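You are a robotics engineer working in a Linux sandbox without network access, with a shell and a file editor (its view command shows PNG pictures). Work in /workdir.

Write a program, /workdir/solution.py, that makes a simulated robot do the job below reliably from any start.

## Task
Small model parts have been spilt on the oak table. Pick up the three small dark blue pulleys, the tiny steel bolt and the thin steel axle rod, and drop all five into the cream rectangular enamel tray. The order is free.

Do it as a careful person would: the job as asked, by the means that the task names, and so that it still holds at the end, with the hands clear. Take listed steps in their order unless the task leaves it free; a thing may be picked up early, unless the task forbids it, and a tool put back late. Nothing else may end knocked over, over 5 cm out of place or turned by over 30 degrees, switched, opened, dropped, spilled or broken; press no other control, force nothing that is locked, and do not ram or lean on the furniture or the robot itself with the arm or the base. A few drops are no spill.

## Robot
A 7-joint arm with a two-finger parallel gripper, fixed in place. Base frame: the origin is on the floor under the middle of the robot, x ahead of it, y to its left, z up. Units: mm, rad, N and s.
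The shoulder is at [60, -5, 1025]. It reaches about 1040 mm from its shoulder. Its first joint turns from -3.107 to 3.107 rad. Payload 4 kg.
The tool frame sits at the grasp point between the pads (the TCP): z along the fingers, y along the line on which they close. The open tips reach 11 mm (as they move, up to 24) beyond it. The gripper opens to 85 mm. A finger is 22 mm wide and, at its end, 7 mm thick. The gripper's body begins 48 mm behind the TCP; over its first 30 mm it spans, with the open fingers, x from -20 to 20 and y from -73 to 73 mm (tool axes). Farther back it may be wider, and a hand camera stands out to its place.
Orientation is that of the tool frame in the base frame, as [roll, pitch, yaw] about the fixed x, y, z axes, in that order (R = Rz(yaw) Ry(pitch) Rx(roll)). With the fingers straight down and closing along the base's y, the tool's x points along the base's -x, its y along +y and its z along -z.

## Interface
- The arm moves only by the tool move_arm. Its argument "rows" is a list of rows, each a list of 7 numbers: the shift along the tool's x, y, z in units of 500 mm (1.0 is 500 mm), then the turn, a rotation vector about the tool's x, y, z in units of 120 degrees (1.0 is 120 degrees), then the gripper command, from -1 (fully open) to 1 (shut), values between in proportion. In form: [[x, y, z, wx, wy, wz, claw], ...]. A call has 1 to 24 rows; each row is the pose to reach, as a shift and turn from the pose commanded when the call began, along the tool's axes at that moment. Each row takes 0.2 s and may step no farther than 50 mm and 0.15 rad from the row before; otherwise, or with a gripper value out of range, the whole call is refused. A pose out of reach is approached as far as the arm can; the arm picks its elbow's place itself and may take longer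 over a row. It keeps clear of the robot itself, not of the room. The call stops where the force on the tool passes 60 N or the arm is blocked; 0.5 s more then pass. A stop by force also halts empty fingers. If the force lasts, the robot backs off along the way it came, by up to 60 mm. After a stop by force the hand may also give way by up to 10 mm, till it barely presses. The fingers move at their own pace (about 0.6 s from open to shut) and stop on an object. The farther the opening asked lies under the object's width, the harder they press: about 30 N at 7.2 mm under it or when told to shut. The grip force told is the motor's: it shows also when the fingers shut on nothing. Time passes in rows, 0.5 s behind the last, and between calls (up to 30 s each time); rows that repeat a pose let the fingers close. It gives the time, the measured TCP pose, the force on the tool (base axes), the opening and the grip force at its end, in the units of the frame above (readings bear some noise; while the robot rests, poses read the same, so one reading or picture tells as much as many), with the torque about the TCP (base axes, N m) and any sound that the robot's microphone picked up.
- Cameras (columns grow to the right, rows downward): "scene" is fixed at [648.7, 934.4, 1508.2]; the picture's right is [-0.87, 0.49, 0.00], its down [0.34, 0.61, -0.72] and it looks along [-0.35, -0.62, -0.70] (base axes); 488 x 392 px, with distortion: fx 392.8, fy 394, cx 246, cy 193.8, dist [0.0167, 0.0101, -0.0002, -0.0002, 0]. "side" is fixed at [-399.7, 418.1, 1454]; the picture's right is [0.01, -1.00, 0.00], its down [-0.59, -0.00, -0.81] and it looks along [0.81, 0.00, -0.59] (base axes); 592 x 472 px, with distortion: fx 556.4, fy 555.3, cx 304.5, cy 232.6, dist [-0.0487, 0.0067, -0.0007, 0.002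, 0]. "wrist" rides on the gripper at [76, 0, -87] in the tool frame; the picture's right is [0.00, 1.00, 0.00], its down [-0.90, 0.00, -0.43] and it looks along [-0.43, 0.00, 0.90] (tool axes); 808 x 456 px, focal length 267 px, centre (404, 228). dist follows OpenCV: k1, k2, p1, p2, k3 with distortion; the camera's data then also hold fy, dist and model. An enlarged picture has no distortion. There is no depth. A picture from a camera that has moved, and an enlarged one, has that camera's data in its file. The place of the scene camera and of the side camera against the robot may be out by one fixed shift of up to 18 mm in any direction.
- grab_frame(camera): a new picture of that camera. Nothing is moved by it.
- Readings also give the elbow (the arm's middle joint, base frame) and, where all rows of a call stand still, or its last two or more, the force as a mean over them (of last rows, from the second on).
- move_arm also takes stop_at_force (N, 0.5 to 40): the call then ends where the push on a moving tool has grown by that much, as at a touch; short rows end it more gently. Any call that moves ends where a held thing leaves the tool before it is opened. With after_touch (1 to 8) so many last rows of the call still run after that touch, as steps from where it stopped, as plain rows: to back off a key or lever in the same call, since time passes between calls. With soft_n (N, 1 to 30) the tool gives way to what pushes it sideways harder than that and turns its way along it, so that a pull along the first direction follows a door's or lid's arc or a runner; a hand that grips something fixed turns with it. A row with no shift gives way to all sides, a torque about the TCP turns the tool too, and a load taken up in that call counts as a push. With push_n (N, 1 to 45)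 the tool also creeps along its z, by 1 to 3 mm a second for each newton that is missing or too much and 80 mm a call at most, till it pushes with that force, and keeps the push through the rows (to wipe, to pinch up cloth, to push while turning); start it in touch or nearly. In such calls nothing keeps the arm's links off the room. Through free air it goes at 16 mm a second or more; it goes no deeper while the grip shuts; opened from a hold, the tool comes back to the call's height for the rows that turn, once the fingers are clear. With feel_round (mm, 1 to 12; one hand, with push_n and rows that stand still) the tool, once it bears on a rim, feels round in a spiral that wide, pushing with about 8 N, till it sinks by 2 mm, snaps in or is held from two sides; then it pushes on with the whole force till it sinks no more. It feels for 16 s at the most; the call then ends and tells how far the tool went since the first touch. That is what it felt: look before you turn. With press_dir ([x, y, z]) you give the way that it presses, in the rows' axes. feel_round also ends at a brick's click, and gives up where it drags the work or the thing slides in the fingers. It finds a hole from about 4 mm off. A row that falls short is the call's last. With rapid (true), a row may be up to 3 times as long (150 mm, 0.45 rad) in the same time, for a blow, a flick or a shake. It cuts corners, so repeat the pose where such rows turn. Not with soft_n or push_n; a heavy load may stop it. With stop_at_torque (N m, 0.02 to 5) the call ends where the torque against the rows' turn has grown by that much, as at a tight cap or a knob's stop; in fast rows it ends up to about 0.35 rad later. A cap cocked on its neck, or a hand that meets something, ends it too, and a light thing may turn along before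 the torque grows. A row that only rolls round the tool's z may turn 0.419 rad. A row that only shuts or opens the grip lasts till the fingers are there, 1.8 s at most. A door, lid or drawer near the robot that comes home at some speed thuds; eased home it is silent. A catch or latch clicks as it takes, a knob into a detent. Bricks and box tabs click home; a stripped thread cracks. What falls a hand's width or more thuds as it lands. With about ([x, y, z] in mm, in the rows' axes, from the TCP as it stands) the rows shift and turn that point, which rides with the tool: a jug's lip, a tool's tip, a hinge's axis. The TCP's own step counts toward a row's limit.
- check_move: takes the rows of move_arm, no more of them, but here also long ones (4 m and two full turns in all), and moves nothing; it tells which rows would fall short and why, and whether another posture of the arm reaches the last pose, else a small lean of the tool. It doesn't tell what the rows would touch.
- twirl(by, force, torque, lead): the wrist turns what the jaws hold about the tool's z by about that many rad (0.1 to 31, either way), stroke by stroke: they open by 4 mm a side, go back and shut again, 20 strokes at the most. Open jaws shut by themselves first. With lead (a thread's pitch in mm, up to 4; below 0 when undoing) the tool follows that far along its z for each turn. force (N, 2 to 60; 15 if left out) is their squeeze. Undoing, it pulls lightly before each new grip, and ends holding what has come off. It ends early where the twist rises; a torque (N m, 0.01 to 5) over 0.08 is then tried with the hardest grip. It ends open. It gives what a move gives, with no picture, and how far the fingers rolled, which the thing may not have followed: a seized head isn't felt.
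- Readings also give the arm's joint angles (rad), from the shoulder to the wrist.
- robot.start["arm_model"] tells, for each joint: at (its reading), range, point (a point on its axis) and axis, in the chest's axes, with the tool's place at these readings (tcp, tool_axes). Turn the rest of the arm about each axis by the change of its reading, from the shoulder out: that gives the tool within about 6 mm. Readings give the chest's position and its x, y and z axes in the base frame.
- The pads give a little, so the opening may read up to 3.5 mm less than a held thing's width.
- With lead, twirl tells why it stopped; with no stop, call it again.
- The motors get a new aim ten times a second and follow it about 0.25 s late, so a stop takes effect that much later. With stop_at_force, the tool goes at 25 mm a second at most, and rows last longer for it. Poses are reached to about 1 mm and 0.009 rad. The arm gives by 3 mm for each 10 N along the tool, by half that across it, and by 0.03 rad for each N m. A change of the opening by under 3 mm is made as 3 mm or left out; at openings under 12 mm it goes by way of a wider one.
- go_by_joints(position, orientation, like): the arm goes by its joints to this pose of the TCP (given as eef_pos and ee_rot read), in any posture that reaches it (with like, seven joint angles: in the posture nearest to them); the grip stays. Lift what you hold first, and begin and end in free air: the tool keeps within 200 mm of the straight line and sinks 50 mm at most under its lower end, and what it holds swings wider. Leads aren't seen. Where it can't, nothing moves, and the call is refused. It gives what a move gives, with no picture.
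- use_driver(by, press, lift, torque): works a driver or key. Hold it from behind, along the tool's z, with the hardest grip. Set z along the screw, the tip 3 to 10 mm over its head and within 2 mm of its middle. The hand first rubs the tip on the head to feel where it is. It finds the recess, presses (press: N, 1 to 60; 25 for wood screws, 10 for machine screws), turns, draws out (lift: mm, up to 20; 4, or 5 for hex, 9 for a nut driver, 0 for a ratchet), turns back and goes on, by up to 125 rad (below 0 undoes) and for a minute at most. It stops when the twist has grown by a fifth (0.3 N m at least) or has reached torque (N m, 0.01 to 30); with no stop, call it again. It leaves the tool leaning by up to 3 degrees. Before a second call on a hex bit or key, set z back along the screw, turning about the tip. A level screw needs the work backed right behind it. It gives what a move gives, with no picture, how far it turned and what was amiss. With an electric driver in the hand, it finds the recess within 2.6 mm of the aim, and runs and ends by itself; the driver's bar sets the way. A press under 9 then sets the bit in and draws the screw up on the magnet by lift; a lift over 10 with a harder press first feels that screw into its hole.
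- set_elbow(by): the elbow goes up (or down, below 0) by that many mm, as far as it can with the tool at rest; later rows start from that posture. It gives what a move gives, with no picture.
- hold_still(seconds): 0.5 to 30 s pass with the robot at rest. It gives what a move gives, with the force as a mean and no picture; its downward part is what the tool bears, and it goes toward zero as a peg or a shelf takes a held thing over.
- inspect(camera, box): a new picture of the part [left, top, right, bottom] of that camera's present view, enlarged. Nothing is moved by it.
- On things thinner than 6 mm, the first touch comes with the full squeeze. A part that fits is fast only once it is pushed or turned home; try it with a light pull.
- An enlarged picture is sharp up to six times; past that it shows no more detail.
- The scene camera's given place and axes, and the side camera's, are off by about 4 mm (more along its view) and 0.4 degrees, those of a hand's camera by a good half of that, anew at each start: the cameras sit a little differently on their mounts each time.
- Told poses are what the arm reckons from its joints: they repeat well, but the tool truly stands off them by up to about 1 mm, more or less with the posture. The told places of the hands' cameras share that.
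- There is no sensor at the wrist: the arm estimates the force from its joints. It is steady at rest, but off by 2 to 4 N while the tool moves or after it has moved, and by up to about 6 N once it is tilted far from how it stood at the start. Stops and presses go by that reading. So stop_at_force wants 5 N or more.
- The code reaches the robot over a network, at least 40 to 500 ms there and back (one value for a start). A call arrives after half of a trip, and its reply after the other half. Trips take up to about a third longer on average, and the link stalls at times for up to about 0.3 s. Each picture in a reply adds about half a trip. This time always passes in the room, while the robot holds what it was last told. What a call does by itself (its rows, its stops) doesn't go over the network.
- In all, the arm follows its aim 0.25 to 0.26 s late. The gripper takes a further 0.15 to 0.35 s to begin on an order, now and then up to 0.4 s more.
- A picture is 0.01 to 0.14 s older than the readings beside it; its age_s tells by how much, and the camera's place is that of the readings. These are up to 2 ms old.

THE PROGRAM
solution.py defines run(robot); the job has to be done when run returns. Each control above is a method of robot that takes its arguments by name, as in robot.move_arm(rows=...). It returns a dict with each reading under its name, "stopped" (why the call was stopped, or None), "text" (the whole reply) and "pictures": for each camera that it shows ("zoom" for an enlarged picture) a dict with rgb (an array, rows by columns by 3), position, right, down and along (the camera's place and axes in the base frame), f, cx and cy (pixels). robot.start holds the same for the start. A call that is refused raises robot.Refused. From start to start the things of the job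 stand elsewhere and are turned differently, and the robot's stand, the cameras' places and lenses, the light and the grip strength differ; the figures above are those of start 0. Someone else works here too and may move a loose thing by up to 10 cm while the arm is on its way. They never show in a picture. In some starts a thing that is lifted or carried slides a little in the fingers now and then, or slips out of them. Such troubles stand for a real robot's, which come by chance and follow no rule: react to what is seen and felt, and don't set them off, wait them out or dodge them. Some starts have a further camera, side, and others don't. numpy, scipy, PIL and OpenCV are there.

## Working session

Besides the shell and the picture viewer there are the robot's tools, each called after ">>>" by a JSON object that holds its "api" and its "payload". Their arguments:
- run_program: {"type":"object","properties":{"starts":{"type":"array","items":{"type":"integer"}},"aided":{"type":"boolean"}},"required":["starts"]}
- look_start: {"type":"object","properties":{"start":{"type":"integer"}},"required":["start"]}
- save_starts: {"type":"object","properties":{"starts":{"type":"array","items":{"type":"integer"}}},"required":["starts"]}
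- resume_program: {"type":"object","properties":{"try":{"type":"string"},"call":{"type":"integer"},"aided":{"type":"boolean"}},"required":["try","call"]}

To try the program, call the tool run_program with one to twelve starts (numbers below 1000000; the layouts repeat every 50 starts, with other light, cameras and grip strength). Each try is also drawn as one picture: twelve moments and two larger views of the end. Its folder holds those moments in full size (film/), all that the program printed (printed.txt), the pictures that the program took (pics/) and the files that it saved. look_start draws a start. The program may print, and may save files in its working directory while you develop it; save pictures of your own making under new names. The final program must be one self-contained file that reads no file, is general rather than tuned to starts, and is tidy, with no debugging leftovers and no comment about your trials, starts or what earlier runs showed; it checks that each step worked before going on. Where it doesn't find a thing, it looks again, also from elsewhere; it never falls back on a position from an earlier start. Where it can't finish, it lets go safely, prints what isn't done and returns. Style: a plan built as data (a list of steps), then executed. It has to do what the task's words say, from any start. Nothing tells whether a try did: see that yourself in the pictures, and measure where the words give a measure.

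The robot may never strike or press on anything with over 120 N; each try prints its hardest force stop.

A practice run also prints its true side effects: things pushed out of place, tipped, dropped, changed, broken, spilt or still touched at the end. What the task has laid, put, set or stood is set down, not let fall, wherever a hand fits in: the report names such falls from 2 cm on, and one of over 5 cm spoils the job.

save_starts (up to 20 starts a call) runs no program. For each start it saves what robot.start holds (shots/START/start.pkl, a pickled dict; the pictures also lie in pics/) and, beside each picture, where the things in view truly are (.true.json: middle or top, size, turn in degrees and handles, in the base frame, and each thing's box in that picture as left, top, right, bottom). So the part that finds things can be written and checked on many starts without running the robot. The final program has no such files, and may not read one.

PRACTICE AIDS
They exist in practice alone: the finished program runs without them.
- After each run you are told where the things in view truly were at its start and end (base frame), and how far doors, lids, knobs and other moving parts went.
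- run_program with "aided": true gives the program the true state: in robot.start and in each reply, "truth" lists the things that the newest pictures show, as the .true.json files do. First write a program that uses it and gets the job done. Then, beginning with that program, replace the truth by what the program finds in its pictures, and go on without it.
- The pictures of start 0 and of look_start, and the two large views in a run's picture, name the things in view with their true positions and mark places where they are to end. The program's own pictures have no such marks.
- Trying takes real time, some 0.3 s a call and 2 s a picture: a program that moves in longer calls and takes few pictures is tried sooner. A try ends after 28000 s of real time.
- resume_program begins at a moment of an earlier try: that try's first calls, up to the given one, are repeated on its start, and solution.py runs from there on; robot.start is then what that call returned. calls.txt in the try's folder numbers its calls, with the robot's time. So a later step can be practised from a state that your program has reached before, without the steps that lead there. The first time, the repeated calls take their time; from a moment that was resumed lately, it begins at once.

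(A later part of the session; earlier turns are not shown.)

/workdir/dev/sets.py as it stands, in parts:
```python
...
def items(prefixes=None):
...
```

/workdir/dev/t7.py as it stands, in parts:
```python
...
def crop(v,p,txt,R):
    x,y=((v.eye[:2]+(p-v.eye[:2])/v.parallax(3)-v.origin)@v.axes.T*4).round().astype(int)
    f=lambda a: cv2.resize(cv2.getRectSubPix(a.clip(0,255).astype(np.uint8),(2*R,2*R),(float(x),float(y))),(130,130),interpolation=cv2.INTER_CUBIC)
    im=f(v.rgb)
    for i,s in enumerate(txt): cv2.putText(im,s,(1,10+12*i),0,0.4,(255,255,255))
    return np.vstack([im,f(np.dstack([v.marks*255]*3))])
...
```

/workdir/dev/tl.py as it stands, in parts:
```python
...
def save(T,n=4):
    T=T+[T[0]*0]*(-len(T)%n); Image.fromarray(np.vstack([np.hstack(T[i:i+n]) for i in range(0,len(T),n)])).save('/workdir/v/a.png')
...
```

View /workdir/v/final.png

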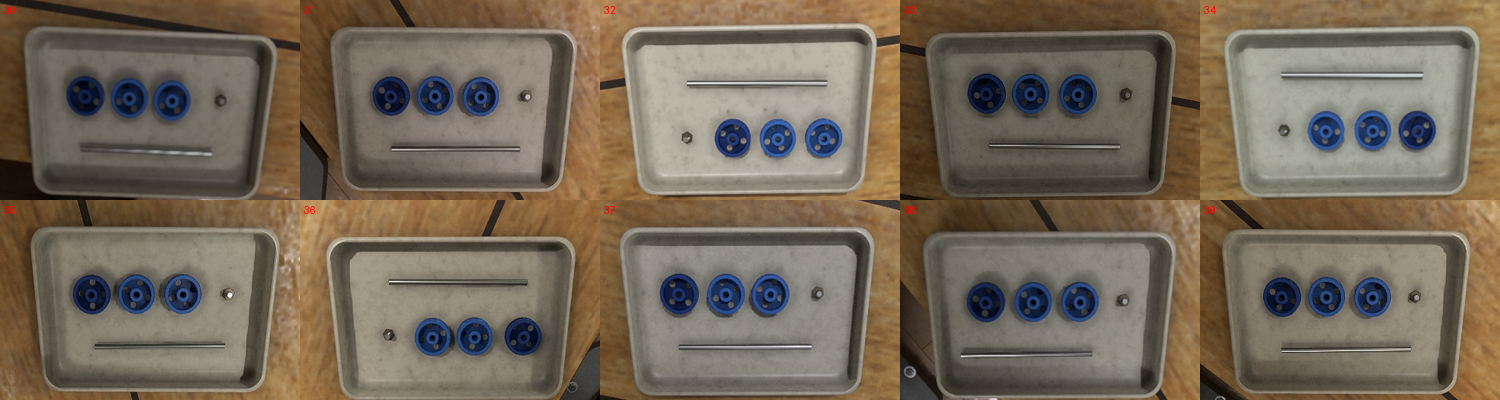

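>>> {"api": "run_program", "payload": {"starts": [40,41,42,43,44,45,46,47,48,49]}}

```text
start 40: the program ran to its end; ended at 269 s after 131 calls; force stops 0; side effects: none; picture: runs/029_start40/film.png
truly, at the start (base frame, mm): small blue pulley middle [331.0, 443.0, 765.0], turned 17.0 degrees; enamel parts tray middle [479.0, 411.0, 772.0], turned -57.0 degrees; small blue pulley middle [609.0, 205.0, 765.0], turned 71.0 degrees; small blue pulley middle [355.0, 525.0, 765.0], turned 121.0 degrees; small steel bolt middle [632.0, 453.0, 764.0], turned 162.0 degrees; medium steel axle middle [718.0, 325.0, 762.0], turned -107.0 degrees
truly, at the end (base frame, mm): small blue pulley middle [474.0, 393.0, 769.0], turned 94.0 degrees; enamel parts tray middle [479.0, 411.0, 772.0], turned -57.0 degrees; small blue pulley middle [491.0, 369.0, 769.0], turned -171.0 degrees; small blue pulley middle [459.0, 418.0, 769.0], turned -175.0 degrees; small steel bolt middle [443.0, 445.0, 767.0], turned -33.0 degrees; medium steel axle middle [495.0, 423.0, 766.0], turned 34.0 degrees; medium perforated strip middle [611.0, 541.0, 761.0], turned -41.0 degrees; brass flywheel middle [541.0, 654.0, 764.0], turned -45.0 degrees; knurled brush cap middle [772.0, 480.0, 814.0], turned -45.0 degrees; electric motor shaft middle [771.0, 479.0, 792.0], turned to 0.0 degrees (shut 0.0, open 360.0); tie-on ticket middle [614.0, 654.0, 760.0], turned 160.0 degrees; electric motor middle [800.0, 468.0, 792.0], turned -45.0 degrees; red thread middle [699.0, 628.0, 763.0]; electric motor reversing lever middle [828.0, 434.0, 799.0], turned to 0.0 degrees (shut 0.0, open 28.0)
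truly, parts that move: electric motor shaft turns from 0 (shut) to 360 (open) degrees: 0 at the start, 0 to 0 on the way, 0 at the end; electric motor reversing lever turns from 0 (shut) to 28 (open) degrees: 0 at the start, 0 to 0 on the way, 0 at the end; inner terminal nut turns from 0 (shut) to 360 (open) degrees: 0 at the start, 0 to 0 on the way, 0 at the end; red motor brake lever turns from 0 (shut) to 14 (open) degrees: -0 at the start, -0 to -0 on the way, -0 at the end; red motor reversing lever turns from 0 (shut) to 16 (open) degrees: -0 at the start, -0 to -0 on the way, -0 at the end
bolt: the part slipped from the fingers
pulley: the part slipped from the fingers
All five parts are seen lying in the tray.

start 41: the program ran to its end; ended at 314 s after 158 calls; force stops 0; side effects: none; picture: runs/029_start41/film.png
truly, at the start (base frame, mm): small blue pulley middle [206.0, 606.0, 765.0], turned -41.0 degrees; enamel parts tray middle [511.0, 366.0, 772.0], turned -133.0 degrees; small blue pulley middle [742.0, 217.0, 765.0], turned -18.0 degrees; small blue pulley middle [422.0, 531.0, 765.0], turned 142.0 degrees; medium steel axle middle [692.0, 26.0, 762.0], turned 120.0 degrees
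truly, at the end (base frame, mm): small blue pulley middle [510.0, 398.0, 769.0], turned -68.0 degrees; enamel parts tray middle [507.0, 369.0, 772.0], turned -134.0 degrees; small blue pulley middle [488.0, 378.0, 769.0], turned 24.0 degrees; small blue pulley middle [481.0, 339.0, 771.0], turned 114.0 degrees; small steel bolt middle [529.0, 421.0, 768.0], turned 146.0 degrees; medium steel axle middle [519.0, 364.0, 766.0], turned -47.0 degrees; medium perforated strip middle [541.0, 470.0, 761.0], turned -41.0 degrees; knurled brush cap middle [701.0, 409.0, 814.0], turned -45.0 degrees; brass flywheel middle [470.0, 584.0, 764.0], turned -45.0 degrees; electric motor shaft middle [700.0, 408.0, 792.0], turned to 0.0 degrees (shut 0.0, open 360.0); tie-on ticket middle [544.0, 584.0, 760.0], turned 160.0 degrees; red thread middle [628.0, 557.0, 763.0]; electric motor middle [729.0, 397.0, 792.0], turned -45.0 degrees; red motor reversing lever middle [716.0, 571.0, 837.0], turned to -0.0 degrees (shut 0.0, open 16.0); brown motor brake lever middle [734.0, 518.0, 808.0], turned to -0.0 degrees (shut 0.0, open 20.0); red motor brake lever middle [694.0, 560.0, 788.0], turned to -0.0 degrees (shut 0.0, open 14.0)
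truly, parts that move: electric motor shaft turns from 0 (shut) to 360 (open) degrees: 0 at the start, 0 to 0 on the way, 0 at the end; electric motor reversing lever turns from 0 (shut) to 28 (open) degrees: 0 at the start, 0 to 0 on the way, 0 at the end; nickel motor reversing lever turns from 0 (shut) to 24 (open) degrees: -0 at the start, -0 to -0 on the way, -0 at the end; nickel motor brake lever turns from 0 (shut) to 20 (open) degrees: -0 at the start, -0 to -0 on the way, -0 at the end; brown motor brake lever turns from 0 (shut) to 20 (open) degrees: -0 at the start, -0 to -0 on the way, -0 at the end; red motor reversing lever turns from 0 (shut) to 16 (open) degrees: -0 at the start, -0 to -0 on the way, -0 at the end; red motor brake lever turns from 0 (shut) to 14 (open) degrees: -0 at the start, -0 to -0 on the way, -0 at the end; smooth black clockwork motor drive shaft turns from 0 (shut) to 360 (open) degrees: 0 at the start, 0 to 0 on the way, 0 at the end
axle: the part slipped from the fingers
axle: the part slipped from the fingers
pulley: the fingers did not close on the pulley
pulley: the part slipped from the fingers
All five parts are seen lying in the tray.

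start 42: the program ran to its end; ended at 208 s after 108 calls; force stops 0; side effects: none; picture: runs/029_start42/film.png
truly, at the start (base frame, mm): small blue pulley middle [541.0, 456.0, 765.0], turned -105.0 degrees; enamel parts tray middle [454.0, 423.0, 772.0], turned 134.0 degrees; small blue pulley middle [562.0, 168.0, 765.0], turned -144.0 degrees; small blue pulley middle [295.0, 502.0, 765.0], turned 3.0 degrees; small steel bolt middle [615.0, 388.0, 764.0], turned 153.0 degrees; medium steel axle middle [674.0, 256.0, 762.0], turned 14.0 degrees
truly, at the end (base frame, mm): small blue pulley middle [430.0, 428.0, 769.0], turned -20.0 degrees; enamel parts tray middle [454.0, 423.0, 772.0], turned 134.0 degrees; small blue pulley middle [472.0, 385.0, 769.0], turned -23.0 degrees; small blue pulley middle [450.0, 408.0, 769.0], turned 62.0 degrees; small steel bolt middle [409.0, 450.0, 768.0], turned -103.0 degrees; medium steel axle middle [465.0, 441.0, 766.0], turned 45.0 degrees; brass flywheel middle [576.0, 548.0, 764.0], turned -45.0 degrees; medium perforated strip middle [647.0, 435.0, 761.0], turned -41.0 degrees; tie-on ticket middle [650.0, 548.0, 760.0], turned 160.0 degrees; grease brush middle [517.0, 661.0, 765.0], turned -37.0 degrees; red thread middle [734.0, 522.0, 763.0]; grease tin lid middle [572.0, 729.0, 779.0], turned -45.0 degrees; knurled brush cap middle [807.0, 374.0, 814.0], turned -45.0 degrees; grease tin middle [572.0, 729.0, 771.0], turned -45.0 degrees; electric motor shaft middle [806.0, 373.0, 792.0], turned to 0.0 degrees (shut 0.0, open 360.0)
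truly, parts that move: electric motor shaft turns from 0 (shut) to 360 (open) degrees: 0 at the start, 0 to 0 on the way, 0 at the end; red motor reversing lever turns from 0 (shut) to 16 (open) degrees: -0 at the start, -0 to -0 on the way, -0 at the end; brown motor brake lever turns from 0 (shut) to 20 (open) degrees: -0 at the start, -0 to -0 on the way, -0 at the end; red motor brake lever turns from 0 (shut) to 14 (open) degrees: -0 at the start, -0 to -0 on the way, -0 at the end
All five parts are seen lying in the tray.

start 43: the program ran to its end; ended at 231 s after 108 calls; force stops 0; side effects: none; picture: runs/029_start43/film.png
truly, at the start (base frame, mm): small blue pulley middle [400.0, 431.0, 765.0], turned -129.0 degrees; enamel parts tray middle [510.0, 374.0, 772.0], turned 44.0 degrees; small blue pulley middle [610.0, 187.0, 765.0], turned 95.0 degrees; small blue pulley middle [283.0, 385.0, 765.0], turned 172.0 degrees; medium steel axle middle [706.0, -7.0, 762.0], turned 1.0 degrees; brass flywheel middle [506.0, 548.0, 764.0], turned -45.0 degrees; medium perforated strip middle [576.0, 435.0, 761.0], turned -41.0 degrees; grease brush middle [447.0, 661.0, 765.0], turned -37.0 degrees; tie-on ticket middle [579.0, 548.0, 760.0], turned 160.0 degrees
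truly, at the end (base frame, mm): small blue pulley middle [513.0, 388.0, 769.0], turned -128.0 degrees; enamel parts tray middle [510.0, 374.0, 772.0], turned 44.0 degrees; small blue pulley middle [471.0, 345.0, 769.0], turned 122.0 degrees; small blue pulley middle [491.0, 367.0, 769.0], turned 157.0 degrees; small steel bolt middle [533.0, 408.0, 768.0], turned 63.0 degrees; medium steel axle middle [524.0, 351.0, 766.0], turned 135.0 degrees; medium perforated strip middle [576.0, 435.0, 761.0], turned -41.0 degrees; brass flywheel middle [506.0, 548.0, 764.0], turned -45.0 degrees; tie-on ticket middle [579.0, 548.0, 760.0], turned 160.0 degrees; knurled brush cap middle [737.0, 373.0, 814.0], turned -45.0 degrees; red thread middle [664.0, 521.0, 763.0]; electric motor shaft middle [736.0, 372.0, 792.0], turned to 0.0 degrees (shut 0.0, open 360.0); red motor reversing lever middle [751.0, 536.0, 837.0], turned to -0.0 degrees (shut 0.0, open 16.0); red motor brake lever middle [729.0, 524.0, 788.0], turned to -0.0 degrees (shut 0.0, open 14.0); electric motor middle [765.0, 362.0, 792.0], turned -45.0 degrees; brown motor brake lever middle [770.0, 482.0, 808.0], turned to -0.0 degrees (shut 0.0, open 20.0)
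truly, parts that move: electric motor shaft turns from 0 (shut) to 360 (open) degrees: 0 at the start, 0 to 0 on the way, 0 at the end; electric motor reversing lever turns from 0 (shut) to 28 (open) degrees: 0 at the start, 0 to 0 on the way, 0 at the end; nickel motor reversing lever turns from 0 (shut) to 24 (open) degrees: -0 at the start, -0 to -0 on the way, -0 at the end; nickel motor brake lever turns from 0 (shut) to 20 (open) degrees: -0 at the start, -0 to -0 on the way, -0 at the end; brown motor brake lever turns from 0 (shut) to 20 (open) degrees: -0 at the start, -0 to -0 on the way, -0 at the end; red motor reversing lever turns from 0 (shut) to 16 (open) degrees: -0 at the start, -0 to -0 on the way, -0 at the end; brown motor reversing lever turns from 0 (shut) to -24 (open) degrees: 0 at the start, 0 to 0 on the way, 0 at the end; red motor brake lever turns from 0 (shut) to 14 (open) degrees: -0 at the start, -0 to -0 on the way, -0 at the end
All five parts are seen lying in the tray.

start 44: the program ran to its end; ended at 214 s after 108 calls; force stops 0; side effects: none; picture: runs/029_start44/film.png
truly, at the start (base frame, mm): small blue pulley middle [316.0, 653.0, 765.0], turned 12.0 degrees; enamel parts tray middle [609.0, 318.0, 772.0], turned -14.0 degrees; small blue pulley middle [487.0, 234.0, 765.0], turned 147.0 degrees; small blue pulley middle [291.0, 440.0, 765.0], turned -76.0 degrees; medium steel axle middle [641.0, 168.0, 762.0], turned -71.0 degrees
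truly, at the end (base frame, mm): small blue pulley middle [626.0, 330.0, 769.0], turned -65.0 degrees; enamel parts tray middle [609.0, 318.0, 772.0], turned -14.0 degrees; small blue pulley middle [568.0, 343.0, 769.0], turned 100.0 degrees; small blue pulley middle [596.0, 335.0, 769.0], turned -152.0 degrees; small steel bolt middle [654.0, 322.0, 768.0], turned -9.0 degrees; medium steel axle middle [601.0, 300.0, 766.0], turned -103.0 degrees; knurled brush cap middle [772.0, 409.0, 814.0], turned -45.0 degrees; electric motor shaft middle [771.0, 408.0, 792.0], turned to 0.0 degrees (shut 0.0, open 360.0); medium perforated strip middle [611.0, 470.0, 761.0], turned -41.0 degrees; electric motor middle [800.0, 397.0, 792.0], turned -45.0 degrees; electric motor reversing lever middle [828.0, 363.0, 799.0], turned to 0.0 degrees (shut 0.0, open 28.0); nickel motor reversing lever middle [869.0, 473.0, 856.0], turned to -0.0 degrees (shut 0.0, open 24.0); nickel motor brake lever middle [847.0, 464.0, 808.0], turned to -0.0 degrees (shut 0.0, open 20.0); brown motor brake lever middle [805.0, 518.0, 808.0], turned to -0.0 degrees (shut 0.0, open 20.0); red thread middle [699.0, 557.0, 763.0]; red motor reversing lever middle [786.0, 571.0, 837.0], turned to -0.0 degrees (shut 0.0, open 16.0)
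truly, parts that move: electric motor shaft turns from 0 (shut) to 360 (open) degrees: 0 at the start, 0 to 0 on the way, 0 at the end; electric motor reversing lever turns from 0 (shut) to 28 (open) degrees: 0 at the start, 0 to 0 on the way, 0 at the end; nickel motor reversing lever turns from 0 (shut) to 24 (open) degrees: -0 at the start, -0 to -0 on the way, -0 at the end; nickel motor brake lever turns from 0 (shut) to 20 (open) degrees: -0 at the start, -0 to -0 on the way, -0 at the end; brown motor brake lever turns from 0 (shut) to 20 (open) degrees: -0 at the start, -0 to -0 on the way, -0 at the end; red motor reversing lever turns from 0 (shut) to 16 (open) degrees: -0 at the start, -0 to -0 on the way, -0 at the end; brown motor reversing lever turns from 0 (shut) to -24 (open) degrees: 0 at the start, 0 to 0 on the way, 0 at the end; red motor brake lever turns from 0 (shut) to 14 (open) degrees: -0 at the start, -0 to -0 on the way, -0 at the end
All five parts are seen lying in the tray.

start 45: the program ran to its end; ended at 216 s after 110 calls; force stops 0; side effects: none; picture: runs/029_start45/film.png
truly, at the start (base frame, mm): small blue pulley middle [391.0, 593.0, 765.0], turned 97.0 degrees; enamel parts tray middle [488.0, 407.0, 772.0], turned -36.0 degrees; small blue pulley middle [691.0, 175.0, 765.0], turned 69.0 degrees; small blue pulley middle [232.0, 477.0, 765.0], turned 69.0 degrees; medium steel axle middle [645.0, 115.0, 762.0], turned 65.0 degrees
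truly, at the end (base frame, mm): small blue pulley middle [457.0, 444.0, 769.0], turned 6.0 degrees; enamel parts tray middle [488.0, 407.0, 772.0], turned -36.0 degrees; small blue pulley middle [507.0, 409.0, 769.0], turned 29.0 degrees; small blue pulley middle [483.0, 426.0, 769.0], turned -16.0 degrees; small steel bolt middle [531.0, 393.0, 768.0], turned -135.0 degrees; medium steel axle middle [474.0, 391.0, 766.0], turned 55.0 degrees; medium perforated strip middle [611.0, 470.0, 761.0], turned -41.0 degrees; brass flywheel middle [541.0, 584.0, 764.0], turned -45.0 degrees; tie-on ticket middle [614.0, 584.0, 760.0], turned 160.0 degrees; electric motor shaft middle [771.0, 408.0, 792.0], turned to 0.0 degrees (shut 0.0, open 360.0); red thread middle [699.0, 557.0, 763.0]; electric motor middle [800.0, 397.0, 792.0], turned -45.0 degrees; grease brush middle [482.0, 697.0, 765.0], turned -37.0 degrees; red motor reversing lever middle [786.0, 571.0, 837.0], turned to -0.0 degrees (shut 0.0, open 16.0); red motor brake lever middle [764.0, 560.0, 788.0], turned to -0.0 degrees (shut 0.0, open 14.0); brown motor brake lever middle [805.0, 518.0, 808.0], turned to -0.0 degrees (shut 0.0, open 20.0)
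truly, parts that move: electric motor shaft turns from 0 (shut) to 360 (open) degrees: 0 at the start, 0 to 0 on the way, 0 at the end; electric motor reversing lever turns from 0 (shut) to 28 (open) degrees: 0 at the start, 0 to 0 on the way, 0 at the end; nickel motor reversing lever turns from 0 (shut) to 24 (open) degrees: -0 at the start, -0 to -0 on the way, -0 at the end; nickel motor brake lever turns from 0 (shut) to 20 (open) degrees: -0 at the start, -0 to -0 on the way, -0 at the end; brown motor brake lever turns from 0 (shut) to 20 (open) degrees: -0 at the start, -0 to -0 on the way, -0 at the end; red motor reversing lever turns from 0 (shut) to 16 (open) degrees: -0 at the start, -0 to -0 on the way, -0 at the end; brown motor reversing lever turns from 0 (shut) to -24 (open) degrees: 0 at the start, 0 to 0 on the way, 0 at the end; red motor brake lever turns from 0 (shut) to 14 (open) degrees: -0 at the start, -0 to -0 on the way, -0 at the end
All five parts are seen lying in the tray.

start 46: the program ran to its end; ended at 248 s after 116 calls; force stops 0; side effects: none; picture: runs/029_start46/film.png
truly, at the start (base frame, mm): small blue pulley middle [235.0, 519.0, 765.0], turned -68.0 degrees; enamel parts tray middle [410.0, 345.0, 772.0], turned -171.0 degrees; small blue pulley middle [465.0, 456.0, 765.0], turned -137.0 degrees; small blue pulley middle [378.0, 556.0, 765.0], turned 178.0 degrees; small steel bolt middle [489.0, 223.0, 764.0], turned -10.0 degrees; medium steel axle middle [587.0, 307.0, 762.0], turned 58.0 degrees; brass flywheel middle [506.0, 548.0, 764.0], turned -45.0 degrees
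truly, at the end (base frame, mm): small blue pulley middle [425.0, 359.0, 769.0], turned -129.0 degrees; enamel parts tray middle [410.0, 345.0, 772.0], turned -171.0 degrees; small blue pulley middle [397.0, 355.0, 769.0], turned 162.0 degrees; small blue pulley middle [366.0, 351.0, 769.0], turned 129.0 degrees; small steel bolt middle [454.0, 364.0, 768.0], turned -26.0 degrees; medium steel axle middle [414.0, 323.0, 766.0], turned 99.0 degrees; medium perforated strip middle [576.0, 435.0, 761.0], turned -41.0 degrees; brass flywheel middle [506.0, 548.0, 764.0], turned -45.0 degrees; knurled brush cap middle [737.0, 373.0, 814.0], turned -45.0 degrees; tie-on ticket middle [579.0, 548.0, 760.0], turned 160.0 degrees; electric motor shaft middle [736.0, 372.0, 792.0], turned to 0.0 degrees (shut 0.0, open 360.0); red thread middle [664.0, 521.0, 763.0]; electric motor middle [765.0, 362.0, 792.0], turned -45.0 degrees; electric motor reversing lever middle [792.0, 328.0, 799.0], turned to 0.0 degrees (shut 0.0, open 28.0); grease brush middle [447.0, 661.0, 765.0], turned -37.0 degrees; red motor reversing lever middle [751.0, 536.0, 837.0], turned to -0.0 degrees (shut 0.0, open 16.0)
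truly, parts that move: electric motor shaft turns from 0 (shut) to 360 (open) degrees: 0 at the start, 0 to 0 on the way, 0 at the end; electric motor reversing lever turns from 0 (shut) to 28 (open) degrees: 0 at the start, 0 to 0 on the way, 0 at the end; nickel motor brake lever turns from 0 (shut) to 20 (open) degrees: -0 at the start, -0 to -0 on the way, -0 at the end; brown motor brake lever turns from 0 (shut) to 20 (open) degrees: -0 at the start, -0 to -0 on the way, -0 at the end; red motor reversing lever turns from 0 (shut) to 16 (open) degrees: -0 at the start, -0 to -0 on the way, -0 at the end; brown motor reversing lever turns from 0 (shut) to -24 (open) degrees: 0 at the start, 0 to 0 on the way, 0 at the end; red motor brake lever turns from 0 (shut) to 14 (open) degrees: -0 at the start, -0 to -0 on the way, -0 at the end
axle: the part slipped from the fingers
All five parts are seen lying in the tray.

start 47: the program ran to its end; ended at 255 s after 110 calls; force stops 0; side effects: none; picture: runs/029_start47/film.png
truly, at the start (base frame, mm): small blue pulley middle [390.0, 538.0, 765.0], turned -51.0 degrees; enamel parts tray middle [441.0, 444.0, 772.0], turned -127.0 degrees; small blue pulley middle [558.0, 341.0, 765.0], turned 109.0 degrees; small blue pulley middle [220.0, 724.0, 765.0], turned 164.0 degrees; medium steel axle middle [716.0, 137.0, 762.0], turned 58.0 degrees
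truly, at the end (base frame, mm): small blue pulley middle [444.0, 460.0, 769.0], turned -54.0 degrees; enamel parts tray middle [442.0, 443.0, 772.0], turned -127.0 degrees; small blue pulley middle [427.0, 436.0, 769.0], turned 120.0 degrees; small blue pulley middle [409.0, 414.0, 769.0], turned 133.0 degrees; small steel bolt middle [462.0, 483.0, 768.0], turned -93.0 degrees; medium steel axle middle [461.0, 426.0, 766.0], turned 143.0 degrees; brass flywheel middle [576.0, 619.0, 764.0], turned -45.0 degrees; medium perforated strip middle [647.0, 506.0, 761.0], turned -41.0 degrees; tie-on ticket middle [650.0, 619.0, 760.0], turned 160.0 degrees; grease brush middle [517.0, 732.0, 765.0], turned -37.0 degrees; red thread middle [734.0, 592.0, 763.0]; grease tin lid middle [572.0, 799.0, 779.0], turned -45.0 degrees; knurled brush cap middle [807.0, 444.0, 814.0], turned -45.0 degrees; grease tin middle [572.0, 799.0, 771.0], turned -45.0 degrees
truly, parts that move: electric motor shaft turns from 0 (shut) to 360 (open) degrees: 0 at the start, 0 to 0 on the way, 0 at the end; electric motor reversing lever turns from 0 (shut) to 28 (open) degrees: 0 at the start, 0 to 0 on the way, 0 at the end; nickel motor reversing lever turns from 0 (shut) to 24 (open) degrees: -0 at the start, -0 to -0 on the way, -0 at the end; nickel motor brake lever turns from 0 (shut) to 20 (open) degrees: -0 at the start, -0 to -0 on the way, -0 at the end; brown motor brake lever turns from 0 (shut) to 20 (open) degrees: -0 at the start, -0 to -0 on the way, -0 at the end; smooth black clockwork motor drive shaft turns from 0 (shut) to 360 (open) degrees: 0 at the start, 0 to 0 on the way, 0 at the end; crackle black clockwork motor drive shaft turns from 0 (shut) to 360 (open)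 degrees: 0 at the start, 0 to 0 on the way, 0 at the end; red motor brake lever turns from 0 (shut) to 14 (open) degrees: -0 at the start, -0 to -0 on the way, -0 at the end
All five parts are seen lying in the tray.

start 48: the program ran to its end; ended at 307 s after 137 calls; force stops 0; side effects: none; picture: runs/029_start48/film.png
truly, at the start (base frame, mm): small blue pulley middle [536.0, 412.0, 765.0], turned -138.0 degrees; enamel parts tray middle [428.0, 357.0, 772.0], turned 52.0 degrees; small blue pulley middle [600.0, 227.0, 765.0], turned -143.0 degrees; small blue pulley middle [313.0, 459.0, 765.0], turned -114.0 degrees; medium steel axle middle [841.0, 15.0, 762.0], turned 174.0 degrees; brass flywheel middle [541.0, 513.0, 764.0], turned -45.0 degrees; medium perforated strip middle [611.0, 400.0, 761.0], turned -41.0 degrees
truly, at the end (base frame, mm): small blue pulley middle [409.0, 352.0, 769.0], turned -151.0 degrees; enamel parts tray middle [428.0, 357.0, 772.0], turned 52.0 degrees; small blue pulley middle [391.0, 330.0, 769.0], turned -106.0 degrees; small blue pulley middle [428.0, 375.0, 769.0], turned -129.0 degrees; small steel bolt middle [447.0, 398.0, 768.0], turned 72.0 degrees; medium steel axle middle [444.0, 341.0, 766.0], turned -39.0 degrees; brass flywheel middle [541.0, 513.0, 764.0], turned -45.0 degrees; medium perforated strip middle [611.0, 400.0, 761.0], turned -41.0 degrees; tie-on ticket middle [614.0, 513.0, 760.0], turned 160.0 degrees; grease brush middle [482.0, 626.0, 765.0], turned -37.0 degrees; red thread middle [699.0, 486.0, 763.0]; grease tin lid middle [537.0, 693.0, 779.0], turned -45.0 degrees; knurled brush cap middle [772.0, 338.0, 814.0], turned -45.0 degrees; grease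 tin middle [537.0, 693.0, 771.0], turned -45.0 degrees; electric motor shaft middle [771.0, 337.0, 792.0], turned to 0.0 degrees (shut 0.0, open 360.0); hard felt polishing block middle [403.0, 743.0, 771.0], turned -30.0 degrees
truly, parts that move: electric motor shaft turns from 0 (shut) to 360 (open) degrees: 0 at the start, 0 to 0 on the way, 0 at the end; electric motor reversing lever turns from 0 (shut) to 28 (open) degrees: 0 at the start, 0 to 0 on the way, 0 at the end; nickel motor reversing lever turns from 0 (shut) to 24 (open) degrees: -0 at the start, -0 to -0 on the way, -0 at the end; red motor reversing lever turns from 0 (shut) to 16 (open) degrees: -0 at the start, -0 to -0 on the way, -0 at the end; brown motor brake lever turns from 0 (shut) to 20 (open) degrees: -0 at the start, -0 to -0 on the way, -0 at the end; red motor brake lever turns from 0 (shut) to 14 (open) degrees: -0 at the start, -0 to -0 on the way, -0 at the end; smooth black clockwork motor drive shaft turns from 0 (shut) to 360 (open) degrees: 0 at the start, 0 to 0 on the way, 0 at the end; crackle black clockwork motor drive shaft turns from 0 (shut) to 360 (open) degrees: 0 at the start, 0 to 0 on the way, 0 at the end
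axle: the part slipped from the fingers
All five parts are seen lying in the tray.

start 49: the program ran to its end; ended at 280 s after 133 calls; force stops 0; side effects: none; picture: runs/029_start49/film.png
truly, at the start (base frame, mm): small blue pulley middle [416.0, 579.0, 765.0], turned 82.0 degrees; enamel parts tray middle [486.0, 432.0, 772.0], turned 0.0 degrees; small blue pulley middle [481.0, 267.0, 765.0], turned 2.0 degrees; small blue pulley middle [168.0, 707.0, 765.0], turned 156.0 degrees; medium steel axle middle [783.0, 238.0, 762.0], turned -174.0 degrees
truly, at the end (base frame, mm): small blue pulley middle [444.0, 444.0, 769.0], turned 22.0 degrees; enamel parts tray middle [486.0, 432.0, 772.0], turned 0.0 degrees; small blue pulley middle [506.0, 442.0, 769.0], turned -24.0 degrees; small blue pulley middle [474.0, 443.0, 769.0], turned 66.0 degrees; small steel bolt middle [534.0, 442.0, 768.0], turned 85.0 degrees; medium steel axle middle [486.0, 409.0, 766.0], turned -91.0 degrees; medium perforated strip middle [576.0, 506.0, 761.0], turned -41.0 degrees; knurled brush cap middle [737.0, 444.0, 814.0], turned -45.0 degrees; brass flywheel middle [505.0, 619.0, 764.0], turned -45.0 degrees; electric motor shaft middle [736.0, 443.0, 792.0], turned to 0.0 degrees (shut 0.0, open 360.0); tie-on ticket middle [579.0, 619.0, 760.0], turned 160.0 degrees; electric motor middle [765.0, 433.0, 792.0], turned -45.0 degrees; red thread middle [663.0, 592.0, 763.0]; electric motor reversing lever middle [792.0, 399.0, 799.0], turned to 0.0 degrees (shut 0.0, open 28.0); red motor reversing lever middle [751.0, 607.0, 837.0], turned to -0.0 degrees (shut 0.0, open 16.0); brown motor brake lever middle [769.0, 553.0, 808.0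], turned to -0.0 degrees (shut 0.0, open 20.0)
truly, parts that move: electric motor shaft turns from 0 (shut) to 360 (open) degrees: 0 at the start, 0 to 0 on the way, 0 at the end; electric motor reversing lever turns from 0 (shut) to 28 (open) degrees: 0 at the start, 0 to 0 on the way, 0 at the end; nickel motor reversing lever turns from 0 (shut) to 24 (open) degrees: -0 at the start, -0 to -0 on the way, -0 at the end; nickel motor brake lever turns from 0 (shut) to 20 (open) degrees: -0 at the start, -0 to -0 on the way, -0 at the end; brown motor brake lever turns from 0 (shut) to 20 (open) degrees: -0 at the start, -0 to -0 on the way, -0 at the end; red motor reversing lever turns from 0 (shut) to 16 (open) degrees: -0 at the start, -0 to -0 on the way, -0 at the end; red motor brake lever turns from 0 (shut) to 14 (open) degrees: -0 at the start, -0 to -0 on the way, -0 at the end; smooth black clockwork motor drive shaft turns from 0 (shut) to 360 (open) degrees: 0 at the start, 0 to 0 on the way, 0 at the end
All five parts are seen lying in the tray.
```

```bash
cd /workdir; python3 - <<'E'
import numpy as np,glob
from PIL import Image,ImageDraw
D={40:((479,411,-57),[(474,393),(491,369),(459,418)],(443,445),(495,423,34)),
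41:((507,369,-134),[(510,398),(488,378),(481,339)],(529,421),(519,364,-47)),
42:((454,423,134),[(430,428),(472,385),(450,408)],(409,450),(465,441,45)),
43:((510,374,44),[(513,388),(471,345),(491,367)],(533,408),(524,351,135)),
44:((609,318,-14),[(626,330),(568,343),(596,335)],(654,322),(601,300,-103)),
45:((488,407,-36),[(457,444),(507,409),(483,426)],(531,393),(474,391,55)),
46:((410,345,-171),[(425,359),(397,355),(366,351)],(454,364),(414,323,99)),
47:((442,443,-127),[(444,460),(427,436),(409,414)],(462,483),(461,426,143)),
48:((428,357,52),[(409,352),(391,330),(428,375)],(447,398),(444,341,-39)),
49:((486,432,0),[(444,444),(506,442),(474,443)],(534,442),(486,409,-91))}
u=lambda d:np.array([np.cos(np.radians(d)),np.sin(np.radians(d))])
for s,(t,P,b,a) in D.items():
    B=np.array([u(t[2]),u(t[2]+90)])
    m=lambda p,r:(np.array([75,50])-np.abs(B@(np.array(p[:2])-t[:2]))).min()-r
    print(s,'mm inside the outline: pulleys',[round(m(p,12)) for p in P],'bolt',round(m(b,4)),'axle ends',[round(m(np.array(a[:2])+k*45*u(a[2]+90),2)) for k in(-1,1)])
M=Image.new('RGB',(5*300,2*200))
for i,s in enumerate(D):
    f=sorted(glob.glob(f'runs/029_start{s}/pics/*zoom*.png'))[-1]
    im=Image.open(f).convert('RGB'); w,h=im.size
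    im=im.crop((int(w*.25),int(h*.2),int(w*.75),int(h*.2)+int(w*.5*2/3))).resize((300,200)); ImageDraw.Draw(im).text((4,4),str(s),fill='red')
    M.paste(im,(i%5*300,i//5*200))
M.save('v/final2.png')
E
cmp solution.py runs/029_start49/solution.py && echo same; grep -c slipped runs/02[89]*/printed.txt | grep -v ":0"; grep -c "did not close" runs/02[89]*/printed.txt | grep -v ":0"
```

```text
40 mm inside the outline: pulleys [24, 21, 25] bolt 23 axle ends [27, 27]
41 mm inside the outline: pulleys [20, 18, 23] bolt 18 axle ends [33, 23]
42 mm inside the outline: pulleys [24, 23, 25] bolt 20 axle ends [27, 23]
43 mm inside the outline: pulleys [30, 15, 30] bolt 31 axle ends [23, 21]
44 mm inside the outline: pulleys [22, 17, 25] bolt 28 axle ends [25, 29]
45 mm inside the outline: pulleys [16, 25, 26] bolt 28 axle ends [28, 26]
46 mm inside the outline: pulleys [27, 26, 20] bolt 25 axle ends [26, 26]
47 mm inside the outline: pulleys [29, 30, 20] bolt 27 axle ends [23, 23]
48 mm inside the outline: pulleys [26, 19, 27] bolt 27 axle ends [25, 25]
49 mm inside the outline: pulleys [21, 28, 27] bolt 23 axle ends [26, 24]
same
runs/028_start32/printed.txt:2
runs/028_start34/printed.txt:1
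runs/029_start40/printed.txt:2
runs/029_start41/printed.txt:3
runs/029_start46/printed.txt:1
runs/029_start48/printed.txt:1
runs/028_start39/printed.txt:1
runs/029_start41/printed.txt:1
```

View /workdir/v/final2.png

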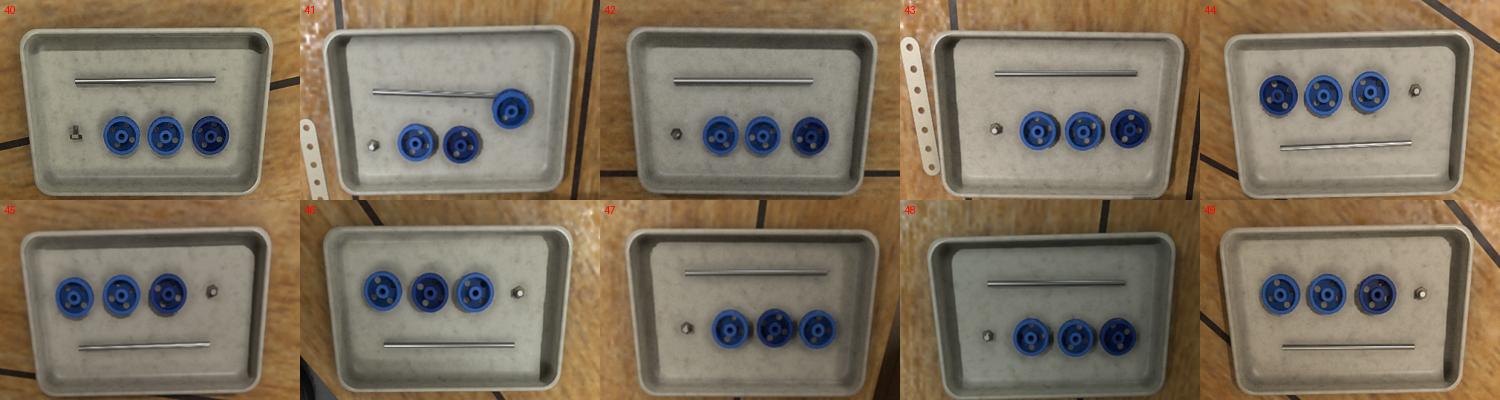

